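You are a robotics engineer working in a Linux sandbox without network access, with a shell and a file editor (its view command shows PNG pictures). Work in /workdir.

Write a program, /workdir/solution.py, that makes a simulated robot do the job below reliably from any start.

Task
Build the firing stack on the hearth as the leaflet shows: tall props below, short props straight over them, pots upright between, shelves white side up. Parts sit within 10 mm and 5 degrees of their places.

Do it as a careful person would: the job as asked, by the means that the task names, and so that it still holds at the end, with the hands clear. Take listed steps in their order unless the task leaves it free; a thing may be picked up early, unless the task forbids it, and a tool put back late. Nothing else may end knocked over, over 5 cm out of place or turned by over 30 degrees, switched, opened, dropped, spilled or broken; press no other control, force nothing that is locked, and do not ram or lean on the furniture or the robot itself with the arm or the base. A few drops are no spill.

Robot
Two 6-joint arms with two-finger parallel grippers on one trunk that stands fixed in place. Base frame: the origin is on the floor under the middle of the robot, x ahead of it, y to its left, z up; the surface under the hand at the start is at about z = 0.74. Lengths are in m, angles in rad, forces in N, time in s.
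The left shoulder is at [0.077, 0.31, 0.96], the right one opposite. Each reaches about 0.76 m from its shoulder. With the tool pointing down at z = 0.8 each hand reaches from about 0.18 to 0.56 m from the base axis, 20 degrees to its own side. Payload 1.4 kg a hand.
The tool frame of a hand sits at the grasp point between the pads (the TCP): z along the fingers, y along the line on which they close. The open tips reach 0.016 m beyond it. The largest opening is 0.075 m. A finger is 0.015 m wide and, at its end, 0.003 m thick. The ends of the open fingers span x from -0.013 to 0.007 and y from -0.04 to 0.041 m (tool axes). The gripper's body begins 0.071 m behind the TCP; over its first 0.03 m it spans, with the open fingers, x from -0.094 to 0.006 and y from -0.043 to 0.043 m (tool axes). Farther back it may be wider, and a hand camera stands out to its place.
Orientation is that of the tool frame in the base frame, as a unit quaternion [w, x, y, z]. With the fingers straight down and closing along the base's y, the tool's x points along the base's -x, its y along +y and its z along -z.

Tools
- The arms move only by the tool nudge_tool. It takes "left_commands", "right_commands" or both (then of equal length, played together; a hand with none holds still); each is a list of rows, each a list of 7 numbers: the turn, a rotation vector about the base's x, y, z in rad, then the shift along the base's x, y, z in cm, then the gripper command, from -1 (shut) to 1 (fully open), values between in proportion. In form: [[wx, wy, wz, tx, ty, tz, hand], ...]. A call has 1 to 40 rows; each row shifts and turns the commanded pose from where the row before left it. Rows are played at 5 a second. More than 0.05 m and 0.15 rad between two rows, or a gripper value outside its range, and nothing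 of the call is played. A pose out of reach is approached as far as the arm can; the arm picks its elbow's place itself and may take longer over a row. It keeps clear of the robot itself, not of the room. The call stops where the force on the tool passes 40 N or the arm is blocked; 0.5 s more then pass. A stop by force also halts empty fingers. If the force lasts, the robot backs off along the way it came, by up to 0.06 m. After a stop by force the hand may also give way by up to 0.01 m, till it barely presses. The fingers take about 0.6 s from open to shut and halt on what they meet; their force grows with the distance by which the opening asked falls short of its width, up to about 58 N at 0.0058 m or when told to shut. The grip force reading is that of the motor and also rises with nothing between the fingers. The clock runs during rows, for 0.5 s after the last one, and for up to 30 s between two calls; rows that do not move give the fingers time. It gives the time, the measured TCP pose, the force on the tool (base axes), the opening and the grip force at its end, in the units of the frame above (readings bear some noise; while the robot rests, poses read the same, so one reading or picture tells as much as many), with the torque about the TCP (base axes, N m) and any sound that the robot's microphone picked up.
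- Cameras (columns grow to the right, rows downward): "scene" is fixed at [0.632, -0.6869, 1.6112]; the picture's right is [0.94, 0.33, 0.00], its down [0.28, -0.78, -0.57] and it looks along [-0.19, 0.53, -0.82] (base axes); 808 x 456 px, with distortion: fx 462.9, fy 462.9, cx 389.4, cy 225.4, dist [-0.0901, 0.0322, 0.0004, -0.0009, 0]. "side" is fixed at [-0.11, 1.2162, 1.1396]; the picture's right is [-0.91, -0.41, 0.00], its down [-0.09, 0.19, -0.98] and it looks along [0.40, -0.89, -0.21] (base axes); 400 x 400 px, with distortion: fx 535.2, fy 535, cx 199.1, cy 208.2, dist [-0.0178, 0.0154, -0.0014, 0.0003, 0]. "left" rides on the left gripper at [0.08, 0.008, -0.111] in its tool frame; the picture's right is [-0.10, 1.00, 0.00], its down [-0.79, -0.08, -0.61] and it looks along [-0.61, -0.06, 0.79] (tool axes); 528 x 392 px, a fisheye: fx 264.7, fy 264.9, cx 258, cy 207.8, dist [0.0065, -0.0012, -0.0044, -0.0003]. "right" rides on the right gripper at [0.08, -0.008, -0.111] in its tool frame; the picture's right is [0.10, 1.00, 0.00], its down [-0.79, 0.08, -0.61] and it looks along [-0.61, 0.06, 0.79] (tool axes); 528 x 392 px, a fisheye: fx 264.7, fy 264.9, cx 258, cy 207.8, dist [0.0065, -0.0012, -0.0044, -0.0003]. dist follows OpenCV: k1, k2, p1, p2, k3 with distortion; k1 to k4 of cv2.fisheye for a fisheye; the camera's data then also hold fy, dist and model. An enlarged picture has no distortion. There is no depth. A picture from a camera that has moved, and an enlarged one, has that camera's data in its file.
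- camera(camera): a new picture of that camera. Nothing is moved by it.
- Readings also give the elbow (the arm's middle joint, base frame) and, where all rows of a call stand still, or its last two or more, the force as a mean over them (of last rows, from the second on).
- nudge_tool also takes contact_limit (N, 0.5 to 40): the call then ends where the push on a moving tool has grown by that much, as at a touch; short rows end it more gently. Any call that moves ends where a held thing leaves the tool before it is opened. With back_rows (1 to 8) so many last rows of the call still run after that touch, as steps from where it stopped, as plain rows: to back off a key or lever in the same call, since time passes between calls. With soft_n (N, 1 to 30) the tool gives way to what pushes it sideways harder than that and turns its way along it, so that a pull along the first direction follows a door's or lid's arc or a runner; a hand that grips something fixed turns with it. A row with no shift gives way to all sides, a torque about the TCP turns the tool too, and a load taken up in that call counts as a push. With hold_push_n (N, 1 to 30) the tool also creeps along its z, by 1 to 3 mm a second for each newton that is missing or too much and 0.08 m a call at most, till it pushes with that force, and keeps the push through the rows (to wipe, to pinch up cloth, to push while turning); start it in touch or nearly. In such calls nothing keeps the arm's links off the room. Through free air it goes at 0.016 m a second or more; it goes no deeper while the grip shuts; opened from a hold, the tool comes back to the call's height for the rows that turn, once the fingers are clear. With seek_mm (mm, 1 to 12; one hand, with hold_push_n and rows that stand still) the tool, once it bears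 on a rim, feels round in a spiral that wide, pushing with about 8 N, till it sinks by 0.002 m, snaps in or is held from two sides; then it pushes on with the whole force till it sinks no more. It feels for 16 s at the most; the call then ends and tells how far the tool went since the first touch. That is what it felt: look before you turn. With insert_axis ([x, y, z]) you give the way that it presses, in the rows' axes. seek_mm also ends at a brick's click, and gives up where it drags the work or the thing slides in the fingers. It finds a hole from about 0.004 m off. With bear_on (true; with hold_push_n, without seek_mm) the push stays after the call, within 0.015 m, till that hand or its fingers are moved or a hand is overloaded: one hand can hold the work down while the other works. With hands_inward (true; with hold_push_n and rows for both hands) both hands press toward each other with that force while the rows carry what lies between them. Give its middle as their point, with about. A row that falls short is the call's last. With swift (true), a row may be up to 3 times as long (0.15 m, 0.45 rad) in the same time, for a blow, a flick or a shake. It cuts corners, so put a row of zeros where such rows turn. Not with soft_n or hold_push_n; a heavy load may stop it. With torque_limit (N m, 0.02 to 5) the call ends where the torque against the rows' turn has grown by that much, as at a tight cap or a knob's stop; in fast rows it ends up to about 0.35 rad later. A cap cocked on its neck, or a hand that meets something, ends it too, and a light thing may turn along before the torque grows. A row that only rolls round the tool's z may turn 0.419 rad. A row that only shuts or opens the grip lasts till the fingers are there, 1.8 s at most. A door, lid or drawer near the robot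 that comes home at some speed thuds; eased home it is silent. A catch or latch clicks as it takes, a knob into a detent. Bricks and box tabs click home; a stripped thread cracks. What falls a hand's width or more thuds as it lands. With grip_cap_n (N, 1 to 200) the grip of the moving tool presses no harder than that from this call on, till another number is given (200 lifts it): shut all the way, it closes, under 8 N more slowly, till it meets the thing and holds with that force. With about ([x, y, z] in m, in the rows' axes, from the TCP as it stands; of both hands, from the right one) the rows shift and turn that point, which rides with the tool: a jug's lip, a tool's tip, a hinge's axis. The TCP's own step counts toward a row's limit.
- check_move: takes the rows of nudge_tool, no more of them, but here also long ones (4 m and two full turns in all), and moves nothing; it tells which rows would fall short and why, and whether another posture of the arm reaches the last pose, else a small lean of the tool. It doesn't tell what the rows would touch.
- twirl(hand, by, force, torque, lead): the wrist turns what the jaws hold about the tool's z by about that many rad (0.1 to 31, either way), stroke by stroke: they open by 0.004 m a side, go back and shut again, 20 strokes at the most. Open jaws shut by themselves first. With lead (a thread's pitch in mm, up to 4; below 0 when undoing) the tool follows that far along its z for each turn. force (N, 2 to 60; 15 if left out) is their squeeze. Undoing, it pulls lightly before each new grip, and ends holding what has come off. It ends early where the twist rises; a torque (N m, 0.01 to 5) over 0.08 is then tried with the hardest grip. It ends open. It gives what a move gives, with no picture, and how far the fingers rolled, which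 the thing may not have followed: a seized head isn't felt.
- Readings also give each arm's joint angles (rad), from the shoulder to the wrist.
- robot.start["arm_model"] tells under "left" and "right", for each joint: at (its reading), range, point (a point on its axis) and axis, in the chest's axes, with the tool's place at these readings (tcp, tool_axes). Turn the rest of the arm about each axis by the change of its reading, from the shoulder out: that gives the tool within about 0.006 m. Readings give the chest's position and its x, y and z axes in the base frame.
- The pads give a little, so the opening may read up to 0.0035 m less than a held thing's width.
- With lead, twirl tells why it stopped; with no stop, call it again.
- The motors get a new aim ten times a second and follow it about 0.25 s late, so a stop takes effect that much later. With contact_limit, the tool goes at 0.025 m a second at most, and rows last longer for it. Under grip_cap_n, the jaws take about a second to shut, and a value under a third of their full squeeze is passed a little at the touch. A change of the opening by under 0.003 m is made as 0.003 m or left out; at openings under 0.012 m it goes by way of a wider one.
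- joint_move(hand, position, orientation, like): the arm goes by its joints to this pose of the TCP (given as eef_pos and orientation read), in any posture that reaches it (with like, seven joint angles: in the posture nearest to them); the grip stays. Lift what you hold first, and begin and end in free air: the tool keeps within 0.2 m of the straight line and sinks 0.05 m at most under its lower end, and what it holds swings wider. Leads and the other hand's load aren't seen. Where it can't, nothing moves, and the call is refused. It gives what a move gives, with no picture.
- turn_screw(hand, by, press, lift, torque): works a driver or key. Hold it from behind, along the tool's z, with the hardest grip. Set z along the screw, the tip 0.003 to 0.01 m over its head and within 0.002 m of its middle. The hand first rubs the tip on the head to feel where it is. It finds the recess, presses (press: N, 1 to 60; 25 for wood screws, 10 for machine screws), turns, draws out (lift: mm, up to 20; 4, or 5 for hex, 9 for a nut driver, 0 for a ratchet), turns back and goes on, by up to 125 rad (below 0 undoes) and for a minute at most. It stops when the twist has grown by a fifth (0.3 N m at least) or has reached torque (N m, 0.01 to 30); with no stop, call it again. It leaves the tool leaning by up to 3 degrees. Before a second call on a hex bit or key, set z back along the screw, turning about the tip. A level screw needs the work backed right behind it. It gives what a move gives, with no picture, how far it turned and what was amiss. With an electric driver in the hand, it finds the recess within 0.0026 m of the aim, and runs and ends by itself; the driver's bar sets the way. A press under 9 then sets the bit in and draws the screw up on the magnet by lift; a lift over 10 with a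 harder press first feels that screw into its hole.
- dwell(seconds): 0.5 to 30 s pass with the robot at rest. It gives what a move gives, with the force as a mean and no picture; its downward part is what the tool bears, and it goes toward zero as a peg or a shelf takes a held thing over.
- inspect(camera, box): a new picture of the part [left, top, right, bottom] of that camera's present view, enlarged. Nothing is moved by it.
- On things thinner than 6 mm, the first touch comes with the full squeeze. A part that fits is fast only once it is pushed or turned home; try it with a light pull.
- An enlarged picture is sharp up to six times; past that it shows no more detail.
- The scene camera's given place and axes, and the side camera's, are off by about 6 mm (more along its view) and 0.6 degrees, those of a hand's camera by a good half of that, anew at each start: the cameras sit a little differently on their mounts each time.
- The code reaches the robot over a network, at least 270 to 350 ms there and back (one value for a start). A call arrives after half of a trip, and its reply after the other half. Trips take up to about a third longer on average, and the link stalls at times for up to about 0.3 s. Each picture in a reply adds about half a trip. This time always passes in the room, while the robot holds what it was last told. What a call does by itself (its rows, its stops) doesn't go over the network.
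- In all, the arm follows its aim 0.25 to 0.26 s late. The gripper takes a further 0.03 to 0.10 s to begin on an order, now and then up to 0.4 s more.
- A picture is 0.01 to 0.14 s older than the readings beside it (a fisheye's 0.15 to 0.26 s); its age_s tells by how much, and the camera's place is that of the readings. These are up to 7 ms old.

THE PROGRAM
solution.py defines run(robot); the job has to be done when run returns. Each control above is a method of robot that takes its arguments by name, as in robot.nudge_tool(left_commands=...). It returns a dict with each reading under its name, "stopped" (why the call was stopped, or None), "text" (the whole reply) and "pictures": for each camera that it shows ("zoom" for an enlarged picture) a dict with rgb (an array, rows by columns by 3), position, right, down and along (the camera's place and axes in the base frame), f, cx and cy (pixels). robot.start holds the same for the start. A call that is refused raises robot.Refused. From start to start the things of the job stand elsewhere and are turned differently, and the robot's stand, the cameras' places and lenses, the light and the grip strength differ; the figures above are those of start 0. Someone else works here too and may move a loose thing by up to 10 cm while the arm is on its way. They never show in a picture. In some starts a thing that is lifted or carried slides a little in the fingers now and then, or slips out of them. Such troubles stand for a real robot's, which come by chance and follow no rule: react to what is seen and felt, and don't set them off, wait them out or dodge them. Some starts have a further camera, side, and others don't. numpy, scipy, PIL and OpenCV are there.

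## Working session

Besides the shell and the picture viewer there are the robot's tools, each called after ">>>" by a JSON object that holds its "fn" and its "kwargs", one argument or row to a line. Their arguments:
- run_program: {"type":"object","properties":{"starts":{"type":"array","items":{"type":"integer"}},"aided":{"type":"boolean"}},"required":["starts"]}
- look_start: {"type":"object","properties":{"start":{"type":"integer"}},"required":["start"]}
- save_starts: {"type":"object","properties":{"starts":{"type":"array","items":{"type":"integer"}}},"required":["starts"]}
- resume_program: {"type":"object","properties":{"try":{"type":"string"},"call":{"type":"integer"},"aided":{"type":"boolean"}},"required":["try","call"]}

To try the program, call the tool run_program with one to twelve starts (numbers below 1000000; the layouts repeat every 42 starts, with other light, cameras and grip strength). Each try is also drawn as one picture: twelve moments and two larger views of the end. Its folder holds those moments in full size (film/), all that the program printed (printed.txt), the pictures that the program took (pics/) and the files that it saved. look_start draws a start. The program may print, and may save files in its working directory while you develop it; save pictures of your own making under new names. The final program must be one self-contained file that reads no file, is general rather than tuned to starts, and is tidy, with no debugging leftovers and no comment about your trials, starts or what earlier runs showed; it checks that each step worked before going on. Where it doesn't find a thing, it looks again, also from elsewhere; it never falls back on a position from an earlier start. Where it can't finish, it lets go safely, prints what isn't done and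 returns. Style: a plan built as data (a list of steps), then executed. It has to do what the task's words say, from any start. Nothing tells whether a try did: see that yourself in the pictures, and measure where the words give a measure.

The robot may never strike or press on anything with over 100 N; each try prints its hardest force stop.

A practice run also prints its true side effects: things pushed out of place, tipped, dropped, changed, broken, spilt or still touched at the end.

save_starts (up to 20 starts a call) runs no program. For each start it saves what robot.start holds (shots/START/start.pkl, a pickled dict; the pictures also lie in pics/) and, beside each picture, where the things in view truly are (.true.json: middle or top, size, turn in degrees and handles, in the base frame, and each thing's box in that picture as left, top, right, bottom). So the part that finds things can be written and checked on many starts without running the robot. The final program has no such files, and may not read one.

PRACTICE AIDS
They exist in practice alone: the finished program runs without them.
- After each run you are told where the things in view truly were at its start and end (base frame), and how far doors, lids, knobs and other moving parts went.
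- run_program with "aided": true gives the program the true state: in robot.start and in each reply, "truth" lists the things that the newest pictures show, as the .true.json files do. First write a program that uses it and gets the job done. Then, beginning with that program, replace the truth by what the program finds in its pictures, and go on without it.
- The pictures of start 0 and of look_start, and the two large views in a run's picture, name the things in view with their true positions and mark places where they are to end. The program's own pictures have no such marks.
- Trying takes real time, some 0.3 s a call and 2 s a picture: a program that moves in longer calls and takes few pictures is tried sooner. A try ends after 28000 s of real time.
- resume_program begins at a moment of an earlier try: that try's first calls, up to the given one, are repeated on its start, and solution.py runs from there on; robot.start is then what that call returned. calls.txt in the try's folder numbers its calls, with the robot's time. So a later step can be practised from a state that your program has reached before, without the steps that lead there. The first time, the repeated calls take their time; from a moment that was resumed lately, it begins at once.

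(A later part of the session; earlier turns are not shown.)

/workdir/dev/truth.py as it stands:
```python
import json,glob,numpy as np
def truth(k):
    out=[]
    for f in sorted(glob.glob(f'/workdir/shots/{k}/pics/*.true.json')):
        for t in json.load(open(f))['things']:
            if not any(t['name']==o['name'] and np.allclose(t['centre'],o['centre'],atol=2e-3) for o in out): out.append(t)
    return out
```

```bash
cd /workdir && grep -n "TAKE\|FORGET\|not seen\|confirm" runs/026_start62/log.txt | tail -60 | cut -c1-220
```

```text
545:TAKE bowl left pitch 53/53 tilt 0/0 cost -1.0 at [385.1 453.1 740. ] cpu 106
550:   confirm bowl [149 105] rel [-105.1  402.2    0. ] err[0.5 0.1 0. ] tilt 0.0/0
554:FORGET bowl [385.5 452.6 756. ] err[0.5 0.1 0. ] tilt 0.0/0
555:set a bowl at 60 degrees, 85 mm over the hearth: the bowl is not seen where it should be
566:TAKE bowl left pitch 53/53 tilt 0/0 cost -0.9 at [561.2 532.1 740. ] cpu 124
570:   confirm bowl [153 136] rel [ 70.7 481.3   0. ] err[-1.5 -0.9  0. ] tilt 0.0/0
574:   confirm bowl [170  89] rel [ 70.7 481.3   0. ] err[-1.5 -0.9  0. ] tilt 0.0/0
598:   confirm bowl [117  80] rel [ 26.1  44.9 125. ] err[ 1.3 -0.8  0. ] tilt 0.0/0
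600:TAKE bowl right pitch 53/53 tilt 0/0 cost -0.9 at [ 641.5 -396.8  740. ] cpu 126
605:   confirm bowl [147 118] rel [ 151.2 -447.1   -0. ] err[-0.7  2.7 -0. ] tilt 0.0/0
609:   confirm bowl [172 128] rel [ 151.3 -447.     0. ] err[-0.6  2.8  0. ] tilt 0.0/0
636:   confirm bowl [126  77] rel [ 31.6 -44.8 125. ] err[1.3 0.3 0. ] tilt 0.0/0
638:TAKE bowl left pitch 53/53 tilt 0/0 cost -0.7 at [384.6 452.2 740. ] cpu 129
643:   confirm bowl [146 106] rel [-105.7  401.5    0. ] err[-0.1 -0.6  0. ] tilt 0.0/0
647:FORGET bowl [384.9 451.9 756. ] err[-0.1 -0.6  0. ] tilt 0.0/0
648:set a bowl at 180 degrees, 85 mm over the hearth: the bowl is not seen where it should be
659:TAKE bowl left pitch 53/53 tilt 0/0 cost -0.7 at [384.6 451.8 740. ] cpu 144
663:   confirm bowl [147 103] rel [-106.2  401.2    0. ] err[-0.6 -0.9  0. ] tilt 0.0/0
666:FORGET bowl [384.4 451.5 756. ] err[-0.6 -0.9  0. ] tilt 0.0/0
667:set a bowl at 180 degrees, 85 mm over the hearth: the bowl is not seen where it should be
678:TAKE bowl left pitch 53/53 tilt 0/0 cost -0.7 at [384.5 451.1 740. ] cpu 159
682:   confirm bowl [151 109] rel [-106.2  400.7    0. ] err[-0.6 -1.5  0. ] tilt 0.0/0
685:FORGET bowl [384.4 451.  756. ] err[-0.6 -1.5  0. ] tilt 0.0/0
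686:set a bowl at 180 degrees, 85 mm over the hearth: the bowl is not seen where it should be
697:TAKE bowl left pitch 53/53 tilt 0/0 cost -0.7 at [384.5 451.4 740. ] cpu 176
701:   confirm bowl [150 108] rel [-106.2  401.     0. ] err[-0.6 -1.1  0. ] tilt 0.0/0
704:FORGET bowl [384.4 451.3 756. ] err[-0.6 -1.1  0. ] tilt 0.0/0
705:set a bowl at 180 degrees, 85 mm over the hearth: the bowl is not seen where it should be
716:TAKE bowl left pitch 53/53 tilt 0/0 cost -0.7 at [384.3 451.3 740. ] cpu 191
720:   confirm bowl [150 112] rel [-106.4  400.7    0. ] err[-0.8 -1.4  0. ] tilt 0.0/0
723:FORGET bowl [384.2 451.  756. ] err[-0.8 -1.4  0. ] tilt 0.0/0
724:set a bowl at 180 degrees, 85 mm over the hearth: the bowl is not seen where it should be
735:TAKE bowl left pitch 53/53 tilt 0/0 cost -0.7 at [384.4 451.3 740. ] cpu 209
739:   confirm bowl [150 102] rel [-106.2  401.     0. ] err[-0.6 -1.1  0. ] tilt 0.0/0
742:FORGET bowl [384.4 451.3 756. ] err[-0.6 -1.1  0. ] tilt 0.0/0
743:set a bowl at 180 degrees, 85 mm over the hearth: the bowl is not seen where it should be
754:TAKE bowl left pitch 53/53 tilt 0/0 cost -0.7 at [384.4 451.6 740. ] cpu 226
758:   confirm bowl [149 105] rel [-106.3  400.9    0. ] err[-0.7 -1.2  0. ] tilt 0.0/0
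761:FORGET bowl [384.3 451.3 756. ] err[-0.7 -1.2  0. ] tilt 0.0/0
762:set a bowl at 180 degrees, 85 mm over the hearth: the bowl is not seen where it should be
773:TAKE bowl left pitch 53/53 tilt 0/0 cost -0.7 at [384.5 451.2 740. ] cpu 243
777:   confirm bowl [150 105] rel [-106.3  400.9    0. ] err[-0.7 -1.2  0. ] tilt 0.0/0
780:FORGET bowl [384.3 451.2 756. ] err[-0.7 -1.2  0. ] tilt 0.0/0
781:set a bowl at 180 degrees, 85 mm over the hearth: the bowl is not seen where it should be
792:TAKE bowl left pitch 53/53 tilt 0/0 cost -0.7 at [384.6 451.4 740. ] cpu 261
796:   confirm bowl [149 109] rel [-106.2  401.     0. ] err[-0.6 -1.1  0. ] tilt 0.0/0
799:FORGET bowl [384.4 451.3 756. ] err[-0.6 -1.1  0. ] tilt 0.0/0
800:set a bowl at 180 degrees, 85 mm over the hearth: the bowl is not seen where it should be
811:TAKE bowl left pitch 53/53 tilt 0/0 cost -0.7 at [384.2 451.  740. ] cpu 277
815:   confirm bowl [149 106] rel [-106.4  400.6    0. ] err[-0.8 -1.5  0. ] tilt 0.0/0
818:FORGET bowl [384.2 451.  756. ] err[-0.8 -1.5  0. ] tilt 0.0/0
819:set a bowl at 180 degrees, 85 mm over the hearth: the bowl is not seen where it should be
830:TAKE bowl left pitch 53/53 tilt 0/0 cost -0.7 at [384.5 451.1 740. ] cpu 295
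834:   confirm bowl [145 110] rel [-106.4  400.6   -0. ] err[-0.8 -1.5 -0. ] tilt 0.0/0
837:FORGET bowl [384.2 451.  756. ] err[-0.8 -1.5 -0. ] tilt 0.0/0
838:set a bowl at 180 degrees, 85 mm over the hearth: the bowl is not seen where it should be
849:TAKE bowl left pitch 53/53 tilt 0/0 cost -0.7 at [384.7 451.1 740. ] cpu 310
853:   confirm bowl [147 107] rel [-106.   400.8   -0. ] err[-0.4 -1.3 -0. ] tilt 0.0/0
856:FORGET bowl [384.6 451.1 756. ] err[-0.4 -1.3 -0. ] tilt 0.0/0
857:set a bowl at 180 degrees, 85 mm over the hearth: the bowl is not seen where it should be
```

```bash
cd /workdir && cat src/a_head.py src/b2_parts.py src/b_shapes.py
```

```text
"""Build the kiln firing stack on the hearth, as the leaflet shows it.

The program keeps a map of the bench, fitted to the edges in its pictures.  Every picture of a hand
camera also tells where that hand truly is, which corrects the arm's model.  Grasps and paths are
searched against the map, and each part is steered onto its place by sight.
Lengths are in metres, angles in radians, and poses are 4 x 4 matrices in the base frame.
"""
import itertools
from contextlib import suppress
from dataclasses import dataclass
from functools import cached_property, partial
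from typing import Callable

import cv2
import numpy as np
from scipy.spatial import ConvexHull
from scipy.spatial.transform import Rotation

MM = 1e-3
DEG = np.pi / 180
TABLE = 0.74
UP = np.array([0.0, 0.0, 1.0])
HANDS = ("left", "right")


# ---------------------------------------------------------------------------------------- geometry

def norm(v):
    return np.linalg.norm(v, axis=-1)


def unit(v):
    return v / np.maximum(norm(v), 1e-12)[..., None]


def wrap(angle):
    return (angle + np.pi) % (2 * np.pi) - np.pi


def turn(vector):
    return Rotation.from_rotvec(np.reshape(vector, (-1, 3))).as_matrix().reshape(np.shape(vector) + (3,))


def frame(position=(0, 0, 0), rotation=np.eye(3)):
    """One pose or a stack of poses."""
    position, rotation = np.asarray(position, float), np.asarray(rotation, float)
    pose = np.zeros(np.broadcast_shapes(position.shape[:-1], rotation.shape[:-2]) + (4, 4))
    pose[..., :3, :3], pose[..., :3, 3], pose[..., 3, 3] = rotation, position, 1
    return pose


def upright(position, yaw=0.0):
    return frame(position, turn(np.multiply.outer(yaw, UP)))


def inverse(pose):
    back = np.swapaxes(pose[..., :3, :3], -1, -2)
    return frame(-(back @ pose[..., :3, 3:])[..., 0], back)


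def carry(pose, points):
    """Points (n x 3) given in a frame, or in each of a stack of frames, as base points."""
    return np.asarray(points) @ np.swapaxes(pose[..., :3, :3], -1, -2) + pose[..., None, :3, 3]


def nudged(pose, step):
    """The pose shifted by step[:3] and turned about its own origin by step[3:], in base axes."""
    step = np.asarray(step, float)
    return frame(pose[..., :3, 3] + step[..., :3], turn(step[..., 3:]) @ pose[..., :3, :3])


def difference(pose, origin):
    """The step that takes origin to pose."""
    spin = Rotation.from_matrix(pose[..., :3, :3] @ np.swapaxes(origin[..., :3, :3], -1, -2))
    return np.concatenate([pose[..., :3, 3] - origin[..., :3, 3], spin.as_rotvec()], -1)


def shifted(pose, shift):
    return frame(pose[..., :3, 3] + shift, pose[..., :3, :3])


def level_with(pose, other):
    return shifted(pose, (other[2, 3] - pose[2, 3]) * UP)


def yaw_of(pose):
    return np.arctan2(pose[..., 1, 0], pose[..., 0, 0])


def tilt_of(pose):
    return np.arccos(np.clip(pose[..., 2, 2], -1, 1))


def polar(radius, angle, height=0.0):
    return np.array([radius * np.cos(angle), radius * np.sin(angle), height])


def spread(*sigmas):
    return np.diag(np.square(sigmas))


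def pivoted(cov, pivot, position):
    """A covariance of shifts and turns in the pivot's frame, restated in base axes for a body at position."""
    axes = pivot[:3, :3]
    change = np.block([[axes, np.cross(axes.T, position - pivot[:3, 3]).T], [np.zeros((3, 3)), axes]])
    return change @ cov @ change.T


@dataclass
class Shape:
    parts: list
    radius: float
    height: float

    @property
    def bound(self):
        return np.hypot(self.radius, self.height / 2) + MM

    @cached_property
    def corners(self):
        return np.vstack([part.corners for part in self.parts])


def pot(name, outside, wall, bevel):
    """A turned pot from the (radius, height) points of its outside; its rim is a ridge."""
    lip, height = outside[-1]
    profile = [(r, z, name) for r, z in [(0, 0), *outside[:-1]]]
    profile += [(lip, height - bevel, name + " rim"), (lip - wall / 2, height, name + " rim")]
    profile += [(r - wall, np.clip(z, wall, height - bevel), name + " inside") for r, z in outside[::-1]] + [(0, wall)]
    return Shape([Lathe(profile)], max(r for r, _ in outside) * MM, height * MM)


def tube(radius, bore, height, bevel, side, top, inside):
    profile = [(bore, 0, side), (radius - bevel, 0, side), (radius, bevel, side), (radius, height - bevel, side),
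               (radius - bevel, height, top), (bore, height, inside), (bore, 0)]
    return Shape([Lathe(profile)], radius * MM, height * MM)


def box(xs, ys, zs):
    return list(itertools.product(xs, ys, zs))


# Sections of a finger in the tool frame (mm): z, least x, thickness, set-back of the inner face.
FINGER = np.array([(16.6, -3.4, 2.5, 0), (10, -10.4, 3.8, 0), (-8, -25.6, 6.7, 0.3), (-24, -40, 13, 1.4),
                   (-42, -56, 20.6, 1.8), (-58, -94, 24, 1.8)])
FINGER_EDGE = 7.0
FULL_OPENING = 75.2 * MM


def hand_shape(opening, whole=True):
    """The two fingers and, if whole, a rough body behind them."""
    inner = opening / 2 / MM
    blocks = [Block([(x, side * (inner + y), z) for z, least, thick, back in pair for x, y in
                     ((least, back), (least, back + thick / 2), (FINGER_EDGE, back), (FINGER_EDGE, thick))], "hand")
              for side in (-1, 1) for pair in zip(FINGER, FINGER[1:])]
    return Shape(blocks + [Block(box((-96, 8), (-62, 62), (-92, -56)), "hand")] * whole, 0.16, 0.0)


HEARTH_HEIGHT = 40 * MM
CIRCLE = 54 * MM                        # rings, white spots and all that stands over them lie on this circle


def hearth_shape():
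    """The x axis points to the ring at the back."""
    slab = Lathe([(108, 0, "hearth edge"), (108, 6, "band"), (108, 26, "hearth edge"), (108, 37, "hearth"),
                  (106, 40, "hearth"), (0, 40)])
    ring = [(19, 0, "ring"), (18, 5, "ring top"), (15, 5, "ring"), (13.3, 0)]
    rings = [Lathe(ring, polar(CIRCLE, a * DEG, HEARTH_HEIGHT)) for a in (0, 120, 240)]
    spots = [Lathe([(22, 0.2, "spot"), (0, 0.2)], polar(CIRCLE, a * DEG, HEARTH_HEIGHT)) for a in (60, 180, 300)]
    return Shape([slab] + rings + spots, 108 * MM, 45 * MM)


def cone_pack_shape():
    """The x axis runs along the clay pat, from the yellow cone to the pink one."""
    pat = Block([(x * (22 - a), y * (10 - b), z) for x in (-1, 1) for y in (-1, 1)
                 for a, b in ((0.3, 2), (2, 0.3)) for z in (0.5, 11.8)], "pat", "pat top")
    cones = [Block([polar(r, a * DEG, z) + (x + lean, 0, 0) for r, z, lean in ((5.3, 11, 0), (1.1, 49.8, 5))
                    for a in (0, 120, 240)], colour)
             for x, colour in ((-13, "yellow cone"), (0, "white cone"), (13, "pink cone"))]
    return Shape([pat] + cones, 24 * MM, 50 * MM)


SHAPES = {
    "hearth": hearth_shape(),
    "tall prop": tube(12.45, 5, 75, 1, "prop", "prop top", "prop bore"),
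    "short prop": tube(12.45, 5, 45, 1, "prop", "prop top", "prop bore"),
    "shelf": tube(81.5, 26.6, 10, 0.6, "shelf edge", "shelf", "shelf edge"),
    "beaker": pot("beaker", [(17.1, 0), (19.8, 5.6), (22.3, 60)], 3.2, 0.5),
    "bowl": pot("bowl", [(14.3, 0), (22.5, 12.4), (23.9, 32)], 3, 1.1),
    "vase": pot("vase", [(15.8, 0), (22.6, 17.1), (22.8, 32.6), (12, 52.2), (12.8, 62)], 3, 1.1),
    "cone pack": cone_pack_shape(),
    "leaflet": Shape([Block([(x, y, z) for y in (-220, 220) for x, z in ((0, 0), (154, 246), (157, 244), (3, 0))],
                            "paper")], 0.27, 0.246),
}


def is_round(kind):
    return kind not in ("cone pack", "hearth", "leaflet")


# ------------------------------------------------------------------------------------------ shapes

COLOURS = {
    "table": (125, 125, 121), "hand": (42, 38, 35), "paper": (205, 198, 182),
    "prop": (185, 140, 82), "prop top": (230, 192, 145), "prop bore": (120, 80, 42),
    "beaker": (102, 124, 142), "beaker rim": (172, 198, 218), "beaker inside": (78, 98, 116),
    "bowl": (142, 102, 90), "bowl rim": (218, 168, 153), "bowl inside": (168, 122, 110),
    "vase": (116, 136, 100), "vase rim": (145, 165, 125), "vase inside": (50, 60, 36),
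    "shelf": (230, 223, 212), "shelf edge": (145, 104, 54),
    "hearth": (230, 211, 178), "hearth edge": (152, 136, 106), "band": (74, 69, 60),
    "ring": (185, 140, 82), "ring top": (220, 172, 115), "spot": (231, 225, 218),
    "pat": (118, 66, 38), "pat top": (172, 104, 68),
    "yellow cone": (160, 142, 66), "white cone": (172, 166, 154), "pink cone": (172, 128, 132),
}
COLOUR_INDEX = {name: i for i, name in enumerate(COLOURS)}
LOG_COLOURS = np.log(np.array(list(COLOURS.values()), float))


class Lathe:
    """A solid of revolution.  The profile lists (radius, height, colour up to the next point) in mm."""

    def __init__(self, profile, at=(0, 0, 0)):
        self.at = np.array(at, float)
        self.r, self.z = np.array([p[:2] for p in profile], float).T * MM
        self.colours = np.array([COLOUR_INDEX[p[2]] for p in profile[:-1]])
        self.corners = self.at + [polar(r, a * DEG, z) for r, z in zip(self.r, self.z) for a in range(0, 360, 15)]

    def hit(self, origin, rays):
        """Distance and colour of the first surface along each ray."""
        o = origin - self.at
        r0, z0, rise, run = self.r[:-1], self.z[:-1], np.diff(self.z), np.diff(self.r)
        dx, dy, dz = rays.T[:, :, None]
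        flat = rise == 0
        slope = run / np.where(flat, 1, rise)
        a, b = r0 + slope * (o[2] - z0), slope * dz
        qa, qb, qc = dx * dx + dy * dy - b * b, o[0] * dx + o[1] * dy - a * b, o[:2] @ o[:2] - a * a
        with np.errstate(invalid="ignore", divide="ignore"):
            root = np.sqrt(qb * qb - qa * qc)
            t = np.where(flat, (z0 - o[2]) / dz, np.stack([-qb - root, -qb + root]) / qa)
            part = np.where(flat, (np.hypot(o[0] + t * dx, o[1] + t * dy) - r0) / run, (o[2] + t * dz - z0) / rise)
            t = np.where((t > 0) & (part >= 0) & (part <= 1), t, np.inf).min(0)
        return t.min(1), self.colours[t.argmin(1)]

    def edges(self, eye, spacing):
        """Points and tangents of the circles and of the outline as seen from the eye."""
        eye = eye - self.at
        points, tangents = [], []
        for r, z in zip(self.r, self.z):
            if r > 0:
                a = np.linspace(0, 2 * np.pi, int(np.clip(2 * np.pi * r / spacing, 12, 160)), endpoint=False)
                points.append(np.c_[r * np.cos(a), r * np.sin(a), 0 * a + z])
                tangents.append(np.c_[-np.sin(a), np.cos(a), 0 * a])
        for r, z, run, rise in zip(self.r, self.z, np.diff(self.r), np.diff(self.z)):
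            cosine = (r + run / rise * (eye[2] - z)) / (norm(eye[:2]) + 1e-9) if rise > 0 else 1
            if abs(cosine) < 1:
                count = int(np.clip(rise / spacing, 1, 30))
                part = (np.arange(count) + 0.5) / count
                for a in np.arctan2(eye[1], eye[0]) + np.array([-1, 1]) * np.arccos(cosine):
                    line = np.array([run * np.cos(a), run * np.sin(a), rise])
                    points.append([r * np.cos(a), r * np.sin(a), z] + np.outer(part, line))
                    tangents.append(np.tile(unit(line), (count, 1)))
        return np.vstack(points) + self.at, np.vstack(tangents)


class Block:
    """A convex solid, given by its corners in mm."""

    def __init__(self, corners, colour, top=None):
        self.corners = np.array(corners, float) * MM
        hull = ConvexHull(self.corners)
        self.normals, self.offsets = hull.equations[:, :3], hull.equations[:, 3]
        self.colours = np.where(self.normals[:, 2] > 0.9, COLOUR_INDEX[top or colour], COLOUR_INDEX[colour])
        self.lines = [self.corners[np.delete(hull.simplices[i], k)]
                      for i, others in enumerate(hull.neighbors) for k, j in enumerate(others)
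                      if i < j and self.normals[i] @ self.normals[j] < 0.9999]

    def hit(self, origin, rays):
        rate = rays @ self.normals.T
        t = -(self.normals @ origin + self.offsets) / np.where(rate == 0, 1e-12, rate)
        entries = np.where(rate < 0, t, -np.inf)
        enter, leave = entries.max(1), np.where(rate >= 0, t, np.inf).min(1)
        return np.where((enter < leave) & (enter > 0), enter, np.inf), self.colours[entries.argmax(1)]

    def edges(self, eye, spacing):
        points, tangents = [], []
        for a, b in self.lines:
            count = int(np.clip(norm(b - a) / spacing, 1, 30))
            points.append(a + np.outer((np.arange(count) + 0.5) / count, b - a))
            tangents.append(np.tile(unit(b - a), (count, 1)))
        return np.vstack(points), np.vstack(tangents)
```

```bash
cd /workdir && cat src/c_see.py
```

```text
# ------------------------------------------------------------------------------------------ seeing

FIXED = np.zeros((6, 6))
LENS_FIELD = 1.03
SHADE_BLIND = np.eye(3) - 0.7 / 3       # counts a change of hue for more than a change of brightness


def hues(colours):
    logs = np.log(np.asarray(colours, float) + 4)
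    return logs - logs.mean(-1, keepdims=True)


class Thing:
    """Something on the map: its kind, the pose of the middle of its foot, and that pose's covariance."""

    def __init__(self, kind, pose, cov=FIXED, shape=None):
        self.kind, self.pose, self.cov = kind, pose, cov
        self.shape = shape or SHAPES[kind]

    @property
    def position(self):
        return self.pose[:3, 3]

    @property
    def middle(self):
        return carry(self.pose, [[0, 0, self.shape.height / 2]])[0]

    @property
    def corners(self):
        return carry(self.pose, self.shape.corners)

    @property
    def stands(self):
        return tilt_of(self.pose) < 1e-4

    def pierces(self, other):
        """Whether its axis runs into the other thing, so that both cannot be there."""
        axis = carry(inverse(other.pose) @ self.pose, np.outer(np.linspace(0.15, 0.85, 8), UP) * self.shape.height)
        reach = other.shape.radius + min(self.shape.radius, other.shape.radius) / 2
        return np.any((norm(axis[:, :2]) < reach) & (axis[:, 2] > 0) & (axis[:, 2] < other.shape.height))

    def leeway(self, shift, spin):
        """The covariance of its being off by that much; a thing that stands keeps its height and stays upright."""
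        if self.stands:
            return spread(shift, shift, 0, 0, 0, 0 if is_round(self.kind) else spin)
        return pivoted(spread(shift, shift, shift / 2, spin, spin, spin), frame(self.middle), self.position)


class View:
    """A picture with its lens, the believed pose of its camera, and what rides along with that camera."""

    def __init__(self, picture):
        self.image = cv2.GaussianBlur(np.asarray(picture["rgb"], np.float32), (0, 0), 0.6)
        self.size = np.array(self.image.shape[1::-1])
        axes = np.column_stack([picture[key] for key in ("right", "down", "along")])
        self.given = frame(picture["position"], Rotation.from_matrix(axes).as_matrix())
        self.pose, self.cov, self.riders, self.blurs = self.given, FIXED, [], {}
        self.focal = np.array([picture["f"], picture.get("fy", picture["f"])], float)
        self.centre = np.array([picture["cx"], picture["cy"]], float)
        self.model, self.dist = picture.get("model"), picture.get("dist")
        self.enlarged = self.dist is None
        self.murk = 25 if self.enlarged else 8      # brightness below which changes count for less

    def project(self, points, pose=None):
        """Pixels of base points; far outside the picture for points behind the camera."""
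        x, y, z = np.moveaxis(carry(inverse(self.pose if pose is None else pose), points), -1, 0)
        r, k = np.hypot(x, y) + 1e-12, self.dist
        angle = np.arctan2(r, z)
        if self.model == "fisheye":
            a2 = angle * angle
            scale = angle * (1 + a2 * (k[0] + a2 * (k[1] + a2 * (k[2] + a2 * k[3])))) / r
            u, v = x * scale, y * scale
        else:
            u, v = x / np.maximum(z, 1e-6), y / np.maximum(z, 1e-6)
            if k is not None:
                r2 = u * u + v * v
                scale = 1 + r2 * (k[0] + r2 * (k[1] + r2 * k[4]))
                u, v = (u * scale + 2 * k[2] * u * v + k[3] * (r2 + 2 * u * u),
                        v * scale + 2 * k[3] * u * v + k[2] * (r2 + 2 * v * v))
        return np.where((angle < LENS_FIELD)[..., None], np.stack([u, v], -1) * self.focal + self.centre, -1e3)

    def shows(self, pixels, margin=3):
        return np.all((pixels > margin) & (pixels < self.size - 1 - margin), -1)

    @cached_property
    def grey(self):
        """The picture's colour cast, taken from the greyer half of its well lit pixels."""
        pixels = self.image[::6, ::6].reshape(-1, 3)
        tints = hues(pixels[pixels.mean(1) > 0.8 * np.median(pixels)])
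        return np.median(tints[norm(tints) <= np.median(norm(tints))], 0)

    def softened(self, width):
        """The logarithm of the picture, blurred for comparing colours that many pixels to each side of an edge."""
        if width not in self.blurs:
            logs = np.log(cv2.GaussianBlur(self.image, (0, 0), 0.5 * width) + self.murk)
            self.blurs[width] = logs @ SHADE_BLIND.astype(np.float32)
        return self.blurs[width]


def sample(image, pixels):
    """Bilinear values of an image at an array (n x m x 2) of pixels."""
    pixels = np.asarray(pixels, np.float32)
    return np.concatenate([cv2.remap(image, pixels[i:i + 30000], None, cv2.INTER_LINEAR,
                                     borderMode=cv2.BORDER_REPLICATE) for i in range(0, len(pixels), 30000)])


def cast(things, eye, rays):
    """Distance, colour and owner (index into things, or -1) of what each ray meets first."""
    depth = np.full(len(rays), np.inf)
    colour, owner = np.zeros(len(rays), int), np.full(len(rays), -1)
    for index, thing in enumerate(things):
        to = thing.middle - eye
        near = np.flatnonzero(to @ to - np.maximum(rays @ to, 0) ** 2 < thing.shape.bound ** 2)
        if len(near):
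            origin, local = carry(inverse(thing.pose), [eye])[0], rays[near] @ thing.pose[:3, :3]
            for part in thing.shape.parts:
                t, c = part.hit(origin, local)
                first = t < depth[near]
                depth[near[first]], colour[near[first]], owner[near[first]] = t[first], c[first], index
    return depth, colour, owner


class Outline:
    """The edges that the wanted things should show in a view, with the change of colour across each."""

    def __init__(self, view, things, wanted, spacing=4.0):
        scene = list(things) + [rider for rider in view.riders if rider not in things]
        eye = view.pose[:3, 3]
        points, tangents, owners = [np.zeros((0, 3))], [np.zeros((0, 3))], [np.zeros(0, int)]
        for thing in wanted:
            step = spacing * norm(thing.middle - eye) / view.focal[0]
            for part in thing.shape.parts:
                p, t = part.edges(carry(inverse(thing.pose), [eye])[0], step)
                points.append(carry(thing.pose, p))
                tangents.append(t @ thing.pose[:3, :3].T)
                owners.append(np.full(len(p), scene.index(thing)))
        points, tangents, owners = (np.concatenate(a) for a in (points, tangents, owners))
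        keep = view.shows(view.project(points))
        points, tangents, owners = points[keep], tangents[keep], owners[keep]

        rays, distance = unit(points - eye), norm(points - eye)
        across = unit(np.cross(rays, tangents)) / view.focal[0]
        (d0, c0, o0), (d1, c1, o1) = (cast(scene, eye, unit(rays + s * across)) for s in (-0.03, 0.03))
        keep = ((c0 != c1) | (o0 != o1)) & ((o0 == owners) | (o1 == owners))
        keep &= np.abs(np.minimum(d0, d1) - distance) < 4 * MM
        shaded_anew = np.array([tilt_of(thing.pose) > 25 * DEG for thing in scene])[owners] & (o0 == o1)
        points, tangents, owners, rays, across, c0, c1, any_colour = (
            a[keep] for a in (points, tangents, owners, rays, across, c0, c1, shaded_anew | view.enlarged))
        wide0, wide1 = (cast(scene, eye, unit(rays + s * across))[1] for s in (-1.7, 1.7))
        contrast = (LOG_COLOURS[wide1] - LOG_COLOURS[wide0]) @ SHADE_BLIND

        pixels = view.project(points)
        along = unit(view.project(points + 1e-5 * tangents) - pixels)
        normals = np.c_[-along[:, 1], along[:, 0]]
        normals *= np.sign(np.sum(normals * (view.project(points + 0.1 * across) - pixels), 1))[:, None]
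        keep = (norm(contrast) > 0.09) | any_colour & (wide0 != wide1)
        self.points, self.pixels, self.normals = points[keep], pixels[keep], normals[keep]
        self.contrast, self.any_colour = contrast[keep], any_colour[keep]
        self.clean = ((wide0 == c0) & (wide1 == c1))[keep]
        self.owners = np.array([wanted.index(thing) if thing in wanted else -1 for thing in scene])[owners[keep]]

    def likeness(self, change):
        """How well changes of colour (n x m x 3) agree with the expected ones; about 1 for a good match."""
        size, way = np.maximum(norm(self.contrast), 0.01)[:, None], unit(self.contrast)[:, None]
        agreed = np.sum(change * way, -1)
        score = (agreed - 0.5 * norm((change - agreed[..., None] * way) @ SHADE_BLIND)) / size
        score[self.any_colour] = norm(change[self.any_colour]) / 0.16 - 0.15
        return score

    def search(self, view, reach):
        """Offset (pixels, along the normal) of the best edge within reach of each point; nan if none."""
        offsets = np.arange(-reach - 1.5, reach + 1.51, 0.5)
        strip = sample(view.image, self.pixels[:, None] + offsets[:, None] * self.normals[:, None])
        change = (strip[:, 4:] - strip[:, :-4]) / (strip.mean(1, keepdims=True) + view.murk) @ SHADE_BLIND
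        score, offsets = self.likeness(change), offsets[2:-2]
        before, here, after = score[:, :-2], score[:, 1:-1], score[:, 2:]
        peaks = (here >= before) & (here > after) & (here > 0.15)
        merit = np.where(peaks, np.minimum(here, 0.7) * np.exp(-0.5 * (offsets[1:-1] / reach) ** 2), 0)
        rows, best = np.arange(len(score)), merit.argmax(1)
        a, b, c = before[rows, best], here[rows, best], after[rows, best]
        fine = 0.25 * (a - c) / np.minimum(a - 2 * b + c, -1e-9)
        return np.where(merit[rows, best] > 0, offsets[1:-1][best] + fine, np.nan)

    def match(self, view, pixels, width):
        """Mean agreement of the picture with the outline laid at each of several sets (m x n x 2) of pixels."""
        width = max(1.5, round(2 * width) / 2)
        logs = view.softened(width)
        pixels, side = np.swapaxes(pixels, 0, 1), width * self.normals[:, None]
        score = np.clip(self.likeness(sample(logs, pixels + side) - sample(logs, pixels - side)), -0.3, 0.8)
        return np.mean(score * view.shows(pixels), 0)


def fit(views, things, wanted, reaches):
    """Move the cameras and the wanted things, within their covariances, till their edges lie on the pictures'.

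    Returns for each view and thing the count of expected edge points and of those that were found, and
    the covariance of each camera and thing after the fit.
    """
    bodies = list(views) + list(wanted)
    priors = [body.pose for body in bodies]
    stiffness = [np.linalg.inv(body.cov + 1e-14 * np.eye(6)) for body in bodies]
    for reach in reaches:
        rows, misses, sigmas, tallies = [], [], [], []
        for v, view in enumerate(views):
            seen = [t for t in wanted if t in view.riders or not any(t in other.riders for other in views)]
            outline = Outline(view, things, seen)
            if not len(outline.points):
                continue
            miss = outline.search(view, reach)
            slope = np.stack([np.sum((view.project(outline.points + 1e-5 * axis) - outline.pixels)
                                     * outline.normals, 1) / 1e-5 for axis in np.eye(3)], 1)
            row, sigma = np.zeros((len(miss), 6 * len(bodies))), np.where(outline.clean, 0.5, 1.2)
            for k, thing in enumerate(seen):
                own, at = outline.owners == k, 6 * bodies.index(thing)
                row[own, at:at + 6] = np.c_[slope[own], np.cross(outline.points[own] - thing.position, slope[own])]
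                if thing not in view.riders:
                    lever = outline.points[own] - view.pose[:3, 3]
                    row[own, 6 * v:6 * v + 6] = -np.c_[slope[own], np.cross(lever, slope[own])]
                sigma[own] *= np.sqrt(1 + own.sum() / 40)
                tallies.append((view, thing, sum(map(len, misses)) + np.flatnonzero(own)))
            rows.append(row), misses.append(miss), sigmas.append(sigma)
        rows, misses = np.vstack(rows + [np.zeros((0, 6 * len(bodies)))]), np.concatenate(misses + [[]])
        sigmas, found = np.concatenate(sigmas + [[]]), np.isfinite(misses)
        misses = np.where(found, misses, 0)
        normal, pull = np.zeros((6 * len(bodies),) * 2), np.zeros(6 * len(bodies))
        for i, body in enumerate(bodies):
            normal[6 * i:6 * i + 6, 6 * i:6 * i + 6] = stiffness[i]
            pull[6 * i:6 * i + 6] = stiffness[i] @ difference(priors[i], body.pose)
        step = np.zeros(len(pull))
        for scale in np.geomspace(reach, max(0.2 * reach, 0.6), 5):
            weight = found / (1 + ((misses - rows @ step) / scale) ** 2) ** 2 / sigmas ** 2
            information = normal + rows.T @ (weight[:, None] * rows)
            step = np.linalg.solve(information, pull + rows.T @ (weight * misses))
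        for i, body in reversed(list(enumerate(bodies))):
            moved = nudged(body.pose, step[6 * i:6 * i + 6])
            if body in views:
                ride = moved @ inverse(body.pose)
                for rider in body.riders:
                    rider.pose = ride @ rider.pose
                    if rider in wanted:
                        priors[bodies.index(rider)] = ride @ priors[bodies.index(rider)]
            body.pose = moved
    good = found & (np.abs(misses - rows @ step) < 1.3)
    support = {(view, thing): (len(own), int(good[own].sum())) for view, thing, own in tallies}
    cov = np.linalg.inv(information)
    return support, {body: cov[6 * i:6 * i + 6, 6 * i:6 * i + 6] for i, body in enumerate(bodies)}


def align(view, things, wanted, pivot, span, step):
    """Turn the camera about the pivot, by up to span about each axis, to where the outline matches best."""
    outline = Outline(view, things, wanted, spacing=7.0)
    if not len(outline.points):
        return
    ticks = np.arange(-round(span / step), round(span / step) + 1) * step
    spins = np.array([s for s in itertools.product(ticks, repeat=3) if norm(np.array(s)) < 1.15 * span])
    rides = frame(pivot, turn(spins)) @ frame(-pivot)
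    score = outline.match(view, view.project(outline.points, rides @ view.pose), 0.55 * step * view.focal[0])
    ride = rides[score.argmax()]
    for body in [view] + view.riders:
        body.pose = ride @ body.pose


def tally(support, things):
    """Expected and found edge points of some things, over all the views of a fit."""
    return np.sum([(0, 0)] + [counts for (_, thing), counts in support.items() if thing in things], 0)


def borne_out(support, things, share=0.55, least=14):
    expected, found = tally(support, things)
    return found >= max(least, share * expected)


def true_colour(view, things, part):
    """How many sample pixels should show a coloured face of the part, and how many of them do."""
    eye, distance = view.pose[:3, 3], norm(part.middle - view.pose[:3, 3])
    ticks = np.linspace(-1, 1, 30) * part.shape.bound
    across = unit(np.cross(part.middle - eye, view.pose[:3, 0]))
    along = unit(np.cross(part.middle - eye, across))
    points = part.middle + np.array(list(itertools.product(ticks, ticks))) @ np.array([across, along])
    scene = [part] + [thing for thing in things if thing is not part] + view.riders
    pixel = 1.5 * distance / view.focal[0]
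    casts = [cast(scene, eye, unit(points + pixel * way - eye)) for way in (across, -across, along, -along)]
    pixels, expected = view.project(points), hues(np.exp(LOG_COLOURS))[casts[0][1]]
    keep = np.all([owner == 0 for _, _, owner in casts], 0) & view.shows(pixels) & (norm(expected) > 0.15)
    if not keep.any():
        return np.zeros(2)
    seen = hues(sample(view.image, pixels[keep][:, None])[:, 0]) - view.grey
    agreed = np.sum(seen * unit(expected[keep]), 1)
    astray = norm(seen - agreed[:, None] * unit(expected[keep]))
    return np.array([keep.sum(), np.sum((agreed > 0.4 * norm(expected[keep])) & (astray < 0.07 + 0.3 * agreed))])


SLIDES = np.array([(x * MM, 0, z * MM, 0, swing * DEG, 0) for x in range(-20, 21, 2)
                   for z in range(-8, 33, 2) for swing in range(-28, 29, 4)])


def track_load(view, things, part, tool):
    """Fit the held part to an enlarged view, allowing for a slide or a swing between the pads."""
    def oddness(poses):
        step = difference(poses @ frame(part.shape.height / 2 * UP), believed @ frame(part.shape.height / 2 * UP))
        drop = np.maximum(-step[..., 2:3], 0)
        return 12 * norm(step[..., :3] + drop * UP) + 3 * drop[..., 0] + 0.7 * norm(step[..., 3:])

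    believed, guesses = part.pose, [part.pose]
    outline = Outline(view, things, [part], spacing=9.0)
    if len(outline.points):
        moves = tool @ nudged(np.eye(4), SLIDES) @ inverse(tool)
        scores = outline.match(view, view.project(carry(moves, outline.points)), 3.5) - 0.4 * oddness(moves @ believed)
        for _ in range(5):
            guesses.append(moves[scores.argmax()] @ believed)
            scores[norm((SLIDES - SLIDES[scores.argmax()]) * (1, 1, 1, 0, 0.03, 0)) < 4 * MM] = -1
    part.cov = pivoted(spread(0.7 * MM, 0.4 * MM, 0.7 * MM, 0.4 * DEG, 0.6 * DEG, 0.4 * DEG), tool, part.position)
    results = [(0.35, believed)]
    for part.pose in guesses:
        expected, found = tally(fit([view], things, [part], [6, 4, 3, 2])[0], [part])
        results.append((found / (expected + 10) - oddness(part.pose) + 0.07 * (len(results) == 1), part.pose))
    part.cov, part.pose = FIXED, max(results, key=lambda result: result[0])[1]
```

```bash
cd /workdir && cat src/f_map.py; cat dev/lib.py dev/ov.py
```

```text
# ----------------------------------------------------------------------------------------- the map

BENCH_FRONT, BENCH_BACK, BENCH_SIDE = -0.20, 0.32, 0.68     # where parts may be, from the hearth's middle
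BATTEN = 14 * MM                                            # a loose shelf lies on a batten this high
STOCK = {"shelf": 2, "tall prop": 3, "short prop": 3, "beaker": 3, "bowl": 3, "vase": 1, "cone pack": 1}
POTS = {"beaker": 87.4, "bowl": 86, "vase": 89.3}           # and the tilt (degrees) at which each lies on its side
STANDING, FALLEN, LEANING = 1, 2, 3                         # how many kinds of stance a search takes in
# The shares of edges and of colour that a fallen part has to show; a batten looks much like a lying prop.
PROOF_OF_FALL = {"tall prop": (0.67, 0.75), "short prop": (0.67, 0.75), "shelf": (0.55, 0)}


def lattice(xs, ys, step):
    x, y = np.meshgrid(np.arange(xs[0], xs[1] + 1e-9, step), np.arange(ys[0], ys[1] + 1e-9, step))
    return np.c_[x.ravel(), y.ravel(), 0 * x.ravel()]


def laid(kind, tilts, yaw_step):
    """Poses of a part that touches the bench at these tilts (degrees), with its middle over the origin."""
    rolls = [0] if is_round(kind) else [0, 90, 180, 270]
    angles = [(yaw, tilt, roll) for tilt in tilts for roll in rolls
              for yaw in range(0, 360, yaw_step if tilt % 180 else 360)]
    rotations = Rotation.from_euler("ZYZ", angles, degrees=True).as_matrix()
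    feet = -rotations[:, :, 2] * SHAPES[kind].height / 2
    feet[:, 2] = TABLE - (rotations[:, 2] @ SHAPES[kind].corners.T).min(1)
    return frame(feet, rotations)


def stances(kind, manner=STANDING):
    """The poses, over the origin, in which a kind may stand on the bench, lie on it, or lean on something."""
    if manner == STANDING:
        yaws = {"cone pack": range(0, 360, 15), "hearth": range(-60, 60, 10), "leaflet": range(-21, 22, 3)}
        return upright([0, 0, TABLE + BATTEN * (kind == "shelf")], np.array(yaws.get(kind, [0])) * DEG)
    if kind in POTS:
        return laid(kind, (POTS[kind], 180) if manner == FALLEN else (20, 45, 68, 115, 150), 20)
    tilts = {"shelf": ([0], [7, 15, 25, 40]), "cone pack": ([90], [35])}.get(kind, ([90], [15, 35, 55, 73]))
    return laid(kind, tilts[manner == LEANING], 20)


def end_for_end(part):
    return part.pose @ frame(part.shape.height * UP, TOOL_DOWN)


def scan(view, kind, stance, spots, step):
    """How well the picture shows that kind, in that stance, at each of the spots."""
    scores = np.zeros(len(spots))
    tiles = np.unique(np.floor(spots[:, :2] / 0.1), axis=0, return_inverse=True)[1].ravel()
    for tile in range(tiles.max(initial=-1) + 1):
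        inside = np.flatnonzero(tiles == tile)
        middle = spots[inside].mean(0)
        probe = Thing(kind, shifted(stance, middle))
        outline = Outline(view, [probe], [probe], spacing=np.clip(250 * probe.shape.bound, 7, 14))
        if len(outline.points) >= 10:
            pixels = view.project(outline.points + (spots[inside] - middle)[:, None])
            width = 0.55 * step * view.focal[0] / norm(probe.middle - view.pose[:3, 3])
            scores[inside] = outline.match(view, pixels, width)
    return scores


def sightings(view, kind, poses, spots, step, count):
    """The best few separate guesses at where a thing of that kind is, over the given poses and spots."""
    scores = np.array([scan(view, kind, pose, spots, step) for pose in poses])
    guesses = []
    while len(guesses) < count and scores.max(initial=0) > 0.2:
        stance, spot = np.unravel_index(scores.argmax(), scores.shape)
        guesses.append(Thing(kind, shifted(poses[stance], spots[spot])))
        guesses[-1].cov = guesses[-1].leeway(1.5 * step, 0.15)
        alike = poses[:, :3, 2] @ poses[stance, :3, 2] > 0.85
        scores[np.ix_(alike, norm(spots - spots[spot]) < SHAPES[kind].radius)] = 0
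    return guesses


class Bench:
    """The map of the hearth, the leaflet and the parts, kept up to date from pictures."""

    def __init__(self):
        self.things, self.hearth = [], None
        self.missed = []                # parts that are no longer where they were last known
        self.battens = []               # where the loose shelves lay

    @property
    def parts(self):
        return [thing for thing in self.things if thing.kind in STOCK]

    def of_kind(self, kind):
        return [thing for thing in self.things if thing.kind == kind]

    def lacking(self):
        return [kind for kind, count in STOCK.items() if len(self.of_kind(kind)) < count]

    def forget(self, part):
        if part in self.things:
            self.things.remove(part)
            self.missed.append(part)

    def covered(self, thing):
        return any(shelf.kind == "shelf" and shelf.stands and shelf.position[2] > thing.middle[2]
                   and norm(shelf.position[:2] - thing.middle[:2]) < shelf.shape.radius
                   for shelf in self.things + self.missed)

    def floor_at(self, spots):
        """The height of the topmost level surface at each spot."""
        floor = np.full(len(spots), TABLE)
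        for slab, height in [(self.hearth, HEARTH_HEIGHT)] + [(s, s.shape.height) for s in self.of_kind("shelf")]:
            over = slab.stands & (norm(spots[:, :2] - slab.position[:2]) < slab.shape.radius)
            floor[over] = np.maximum(floor[over], slab.position[2] + height)
        return floor

    def in_sight(self, view):
        return [thing for thing in self.things if thing.kind != "leaflet"
                and norm(thing.middle - view.pose[:3, 3]) < 0.55 and view.shows(view.project([thing.middle]), -60)[0]]

    def register(self, view, arm):
        """Fit the view and the things that it shows to each other, and let the arm learn from it.

        Parts that are plainly not there are forgotten.  Returns the fit's support, which is empty if it failed.
        """
        wanted, prior = self.in_sight(view), view.pose
        before = {thing: thing.pose for thing in wanted + view.riders}
        doubt = np.sqrt(np.diag(view.cov)[3:].max())
        for span in (0, 3 * DEG) if doubt < 1.5 * DEG else (min(2 * doubt, 10 * DEG),):
            if span:
                align(view, self.things, wanted, arm.tool[:3, 3], span, span / 8)
            support, covs = fit([view], self.things, wanted, [9, 6, 3, 2, 2] if span else [6, 3, 2])
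            if borne_out(support, wanted, 0.4, 30):
                arm.learn(view.pose, covs[view])
                break
            view.pose, support = prior, {}
            for thing, pose in before.items():
                thing.pose = pose
        for thing in wanted:
            expected, found = tally(support, [thing])
            if borne_out(support, [thing]) and thing is not self.hearth:
                thing.cov = covs[thing] + thing.leeway(0.3 * MM, 0.3 * DEG)
            else:
                thing.pose = before[thing]
            if found < 0.25 * expected - 7 and thing is not self.hearth and not self.covered(thing):
                self.forget(thing)
        view.cov = FIXED
        return support

    def find_hearth(self, view, arm):
        """Search a view of a still uncorrected camera for the hearth, trying it at several tilts."""
        prior, pivot, tries = view.pose, arm.tool[:3, 3], []
        spots = lattice((0.3, 0.7), (-0.22, 0.22), 0.01)
        for spin in itertools.product((0, -4 * DEG, 4 * DEG), (0, -4 * DEG, 4 * DEG), [0]):
            view.pose = frame(pivot, turn(spin)) @ frame(-pivot) @ prior
            for guess in sightings(view, "hearth", upright([[0, 0, TABLE]]), spots, 0.01, 1):
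                guess.cov = guess.leeway(0.015, 0.15)
                fit([view], [guess], [guess], [10, 7, 4])
                near = guess.position * [1, 1, 0] + lattice((-0.002, 0.002), (-0.002, 0.002), 0.002)
                for hearth in sightings(view, "hearth", stances("hearth"), near, 0.004, 1):
                    hearth.cov = hearth.leeway(0.02, 1 * DEG)
                    support, _ = fit([view], [hearth], [hearth], [6, 4, 2, 2])
                    if borne_out(support, [hearth], 0.6, 120):
                        tries.append((tally(support, [hearth])[1], hearth, view.pose))
        if tries:
            _, self.hearth, view.pose = max(tries, key=lambda entry: entry[0])
            self.hearth.cov = FIXED
            self.things.append(self.hearth)
        return self.hearth

    def find_leaflet(self, view):
        spots = lattice((0.14, 0.32), (-0.2, 0.2), 0.012) + self.hearth.position * [1, 1, 0]
        for guess in sightings(view, "leaflet", stances("leaflet"), spots, 0.012, 1):
            if borne_out(fit([view], self.things + [guess], [guess], [9, 5, 3])[0], [guess], 0.4, 30):
                guess.cov = FIXED
                self.things.append(guess)

    def free_spots(self, view, kind, step, manners, near):
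        """Shifts from the origin on the bench to spots that the view shows and that no known thing takes up."""
        spots = lattice((BENCH_FRONT, BENCH_BACK), (-BENCH_SIDE, BENCH_SIDE), step) + self.hearth.position * [1, 1, 0]
        if near is not None:
            spots = spots[norm(spots[:, :2] - near[:2]) < 0.2]
        if manners > STANDING:
            spots[:, 2] = self.floor_at(spots) - TABLE
        eye, middles = view.pose[:3, 3], spots + (TABLE + SHAPES[kind].height / 2) * UP
        keep = view.shows(view.project(middles), 12) & (norm(middles - eye) < 0.5)
        radius = min(SHAPES[kind].radius, 0.025) if manners > STANDING else SHAPES[kind].radius
        for thing in self.parts + [self.hearth]:
            keep &= ((norm(middles[:, :2] - thing.middle[:2]) > 0.8 * (thing.shape.radius + radius))
                     | (spots[:, 2] + TABLE > thing.middle[2]))
        spots, middles = spots[keep], middles[keep]
        return spots[cast(self.things + view.riders, eye, unit(middles - eye))[0] > norm(middles - eye)]

    def colour_share(self, views, part):
        """The share of the part's coloured faces that have their colour in the views."""
        shown, matching = np.sum([true_colour(view, self.things, part) for view in views], 0)
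        return matching / max(shown, 1)

    def try_out(self, views, guess):
        """Fit a guess to the views.  Returns its merit, or None if they do not bear it out."""
        scene = self.things + [guess]
        fit(views[:1], scene, [guess], [4, 2])
        if not guess.stands:
            guess.cov = guess.leeway(8 * MM, 0.15)
            fit(views, scene, [guess], [7, 5, 3])
            if guess.kind.endswith("prop") and tilt_of(guess.pose) > np.pi / 2:
                guess.pose = end_for_end(guess)
            if tilt_of(guess.pose) < 4 * DEG:
                (x, y, z), floor = guess.position, self.floor_at(guess.position[None])[0]
                guess.pose = upright((x, y, floor if abs(z - floor) < 4 * MM else z), yaw_of(guess.pose))
        guess.cov = guess.leeway(3 * MM, 0.1)
        support, covs = fit(views, scene, [guess], [3, 2, 2])
        guess.cov = covs[guess] + guess.leeway(1 * MM, 1 * DEG)
        edge_share, colour_share = (0.55, 0) if guess.stands else PROOF_OF_FALL.get(guess.kind, (0.55, 0.6))
        if not borne_out(support, [guess], edge_share, 25) or guess.corners[:, 2].min() < TABLE - 5 * MM:
            return None
        if colour_share and self.colour_share(views, guess) < colour_share:
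            return None
        if guess.kind == "shelf" and self.colour_share(views, Thing("shelf", end_for_end(guess))) > 0.8:
            guess.pose = end_for_end(guess)
        return tally(support, [guess]) @ (-2, 3.15 if guess.stands else 3)

    def guesses(self, view, manners, near):
        """Where the lacking parts may be, by this view: as they were last known, shifted, or on any free spot."""
        for part in self.missed:
            yield Thing(part.kind, part.pose, part.leeway(4 * MM, 0.1))
            yield from sightings(view, part.kind, part.pose[None], lattice((-0.1, 0.1), (-0.1, 0.1), 5 * MM), 5 * MM, 2)
        for kind in self.lacking():
            step = {"shelf": 8 * MM, "cone pack": 5 * MM}.get(kind, 4 * MM)
            spots = self.free_spots(view, kind, step, manners, near)
            for manner in range(STANDING, manners + 1):
                count = STOCK[kind] + 2 if manner == STANDING else 10
                yield from sightings(view, kind, stances(kind, manner), spots, step, count)

    def discover(self, views, manners=STANDING, near=None):
        """Add to the map the lacking parts that the first view shows and that all the views bear out."""
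        merits = {guess: self.try_out(views, guess) for guess in self.guesses(views[0], manners, near)}
        added = []
        for guess in sorted((guess for guess in merits if merits[guess] is not None), key=merits.get, reverse=True):
            apart = not any(guess.pierces(part) or part.pierces(guess) for part in self.parts)
            if apart and (manners == STANDING or guess.kind in self.lacking()):
                if borne_out(fit(views, self.things + [guess], [guess], [2])[0], [guess], 0.55, 25):
                    added.append(guess)
                    self.things.append(guess)
        return added

    def adjust(self, views):
        """Fit all the views and parts together, and drop the parts that they do not bear out."""
        parts = self.parts
        for part in parts:
            part.cov = part.leeway(3 * MM, 0.15)
        for view in views:
            view.cov = spread(*[3 * MM] * 3, *[0.5 * DEG] * 3)
        support, covs = fit(views, self.things, parts + [self.hearth], [3, 2, 2])
        for view in views:
            view.cov = FIXED
        for part in parts:
            part.cov = covs[part] + part.leeway(0.7 * MM, 1 * DEG)
        parts.sort(key=lambda part: -tally(support, [part]) @ (-2, 3))
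        for i, part in enumerate(parts):
            surplus = sum(better.kind == part.kind for better in parts[:i]) >= STOCK[part.kind]
            if surplus or not borne_out(support, [part], 0.5, 25):
                self.things.remove(part)
import sys,os,glob,pickle,json,time
sys.path.insert(0,'/workdir/dev')
from truth import truth
from sheet import sheet
for _f in sorted(glob.glob('/workdir/src/*.py'),key=lambda f:os.path.basename(f).replace('_',' ')):
    exec(compile(open(_f).read(),_f,'exec'),globals())
np.set_printoptions(precision=4,suppress=True,linewidth=170)
KIND={'tall kiln prop':'tall prop','short kiln prop':'short prop','raw blue beaker':'beaker','raw pink bowl':'bowl','kiln shelf':'shelf','raw green vase':'vase','cone pack':'cone pack'}
def true_things(T,s=0.0004):
    return [Thing(KIND[t['name']],upright([*t['centre'][:2],t['foot_top_z'][0]],t['yaw']*DEG),spread(s,s,1e-5,1e-5,1e-5,0.01)) for t in T]
def add_hand(view,hand,opening=0.075):
    sgn=1 if hand=='left' else -1
    R=np.array([[-0.0975*sgn,0.9952,0],[0,0,0],[-0.609,-0.06*sgn,0.7908]]);R[1]=np.cross(R[2],R[0])
    M=frame([0.08,0.008*sgn,-0.111],Rotation.from_matrix(R.T).as_matrix())
    t=Thing('hand',view.pose@inverse(M),shape=hand_shape(opening));view.riders.append(t);return t
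def overlay(view,things,wanted=None,scale=2,reach=2):
    im=cv2.resize(np.clip(view.image,0,255).astype(np.uint8),None,fx=scale,fy=scale,interpolation=cv2.INTER_CUBIC)
    o=Outline(view,things,wanted if wanted is not None else things)
    if len(o.points):
        m=o.search(view,reach)
        for p,e in zip(o.pixels,m):
            cv2.circle(im,tuple(np.round(((p+.5)*scale-.5)*16).astype(int)),14,(0,255,0) if abs(e)<1.3 else (255,0,0),-1,cv2.LINE_AA,4)
    return im
def start(k): return pickle.load(open(f'/workdir/shots/{k}/start.pkl','rb'))

class Replay:
    def __init__(s,k): s.start=start(k);s.next=None
    def camera(s,camera): return s.next

def load(run):
    p=glob.glob(f'/workdir/runs/{run}*/log.pkl')[0]
    return pickle.load(open(p,'rb'))
def looks(L):
    out=[];last=None
    for n,k,r in L:
        if n in('camera','inspect'): last=r
        if n=='view': out.append((last,k))
    return out
def rebuild(last,k):
    v=View(list(last['pictures'].values())[0]);v.pose=k['pose']
    things=[Thing(a,b) for a,b in k['things']]
    v.riders=[Thing('hand',v.pose@inverse(k['mount']),shape=hand_shape(k['width']))]
    if k['held']: v.riders.append(Thing(*k['held']))
    return v,things
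def save(name,im): cv2.imwrite('/workdir/pics/'+name,im[...,::-1])
def zooms(L):
    """(plain picture, view record, zoom picture, in_hand prior, truth)"""
    out=[];cam=None
    for n,k,r in L:
        if n=='camera': cam=r
        if n=='view': rec=k
        if n=='inspect': z=r
        if n=='zoom': out.append((cam,rec,z,k['in_hand']))
    return out
def zoom_view(cam,rec,z):
    v,things=rebuild(cam,rec);w=View(z['pictures']['zoom']);w.pose=v.pose@inverse(v.given)@w.given;w.riders=v.riders
    return v,w,things
from lib import *
s,L=load(sys.argv[1]);K=looks(L)
ims=[]
for i in map(int,sys.argv[2:]):
    v,things=rebuild(*K[i])
    ims.append(overlay(v,things,[t for t in things]+v.riders[1:],scale=float(os.environ.get("S",1.3))))
while len(ims)%2 and len(ims)>1: ims.append(0*ims[0])
save('ov.png',np.vstack([np.hstack(ims[i:i+2]) for i in range(0,len(ims),2)]))
```

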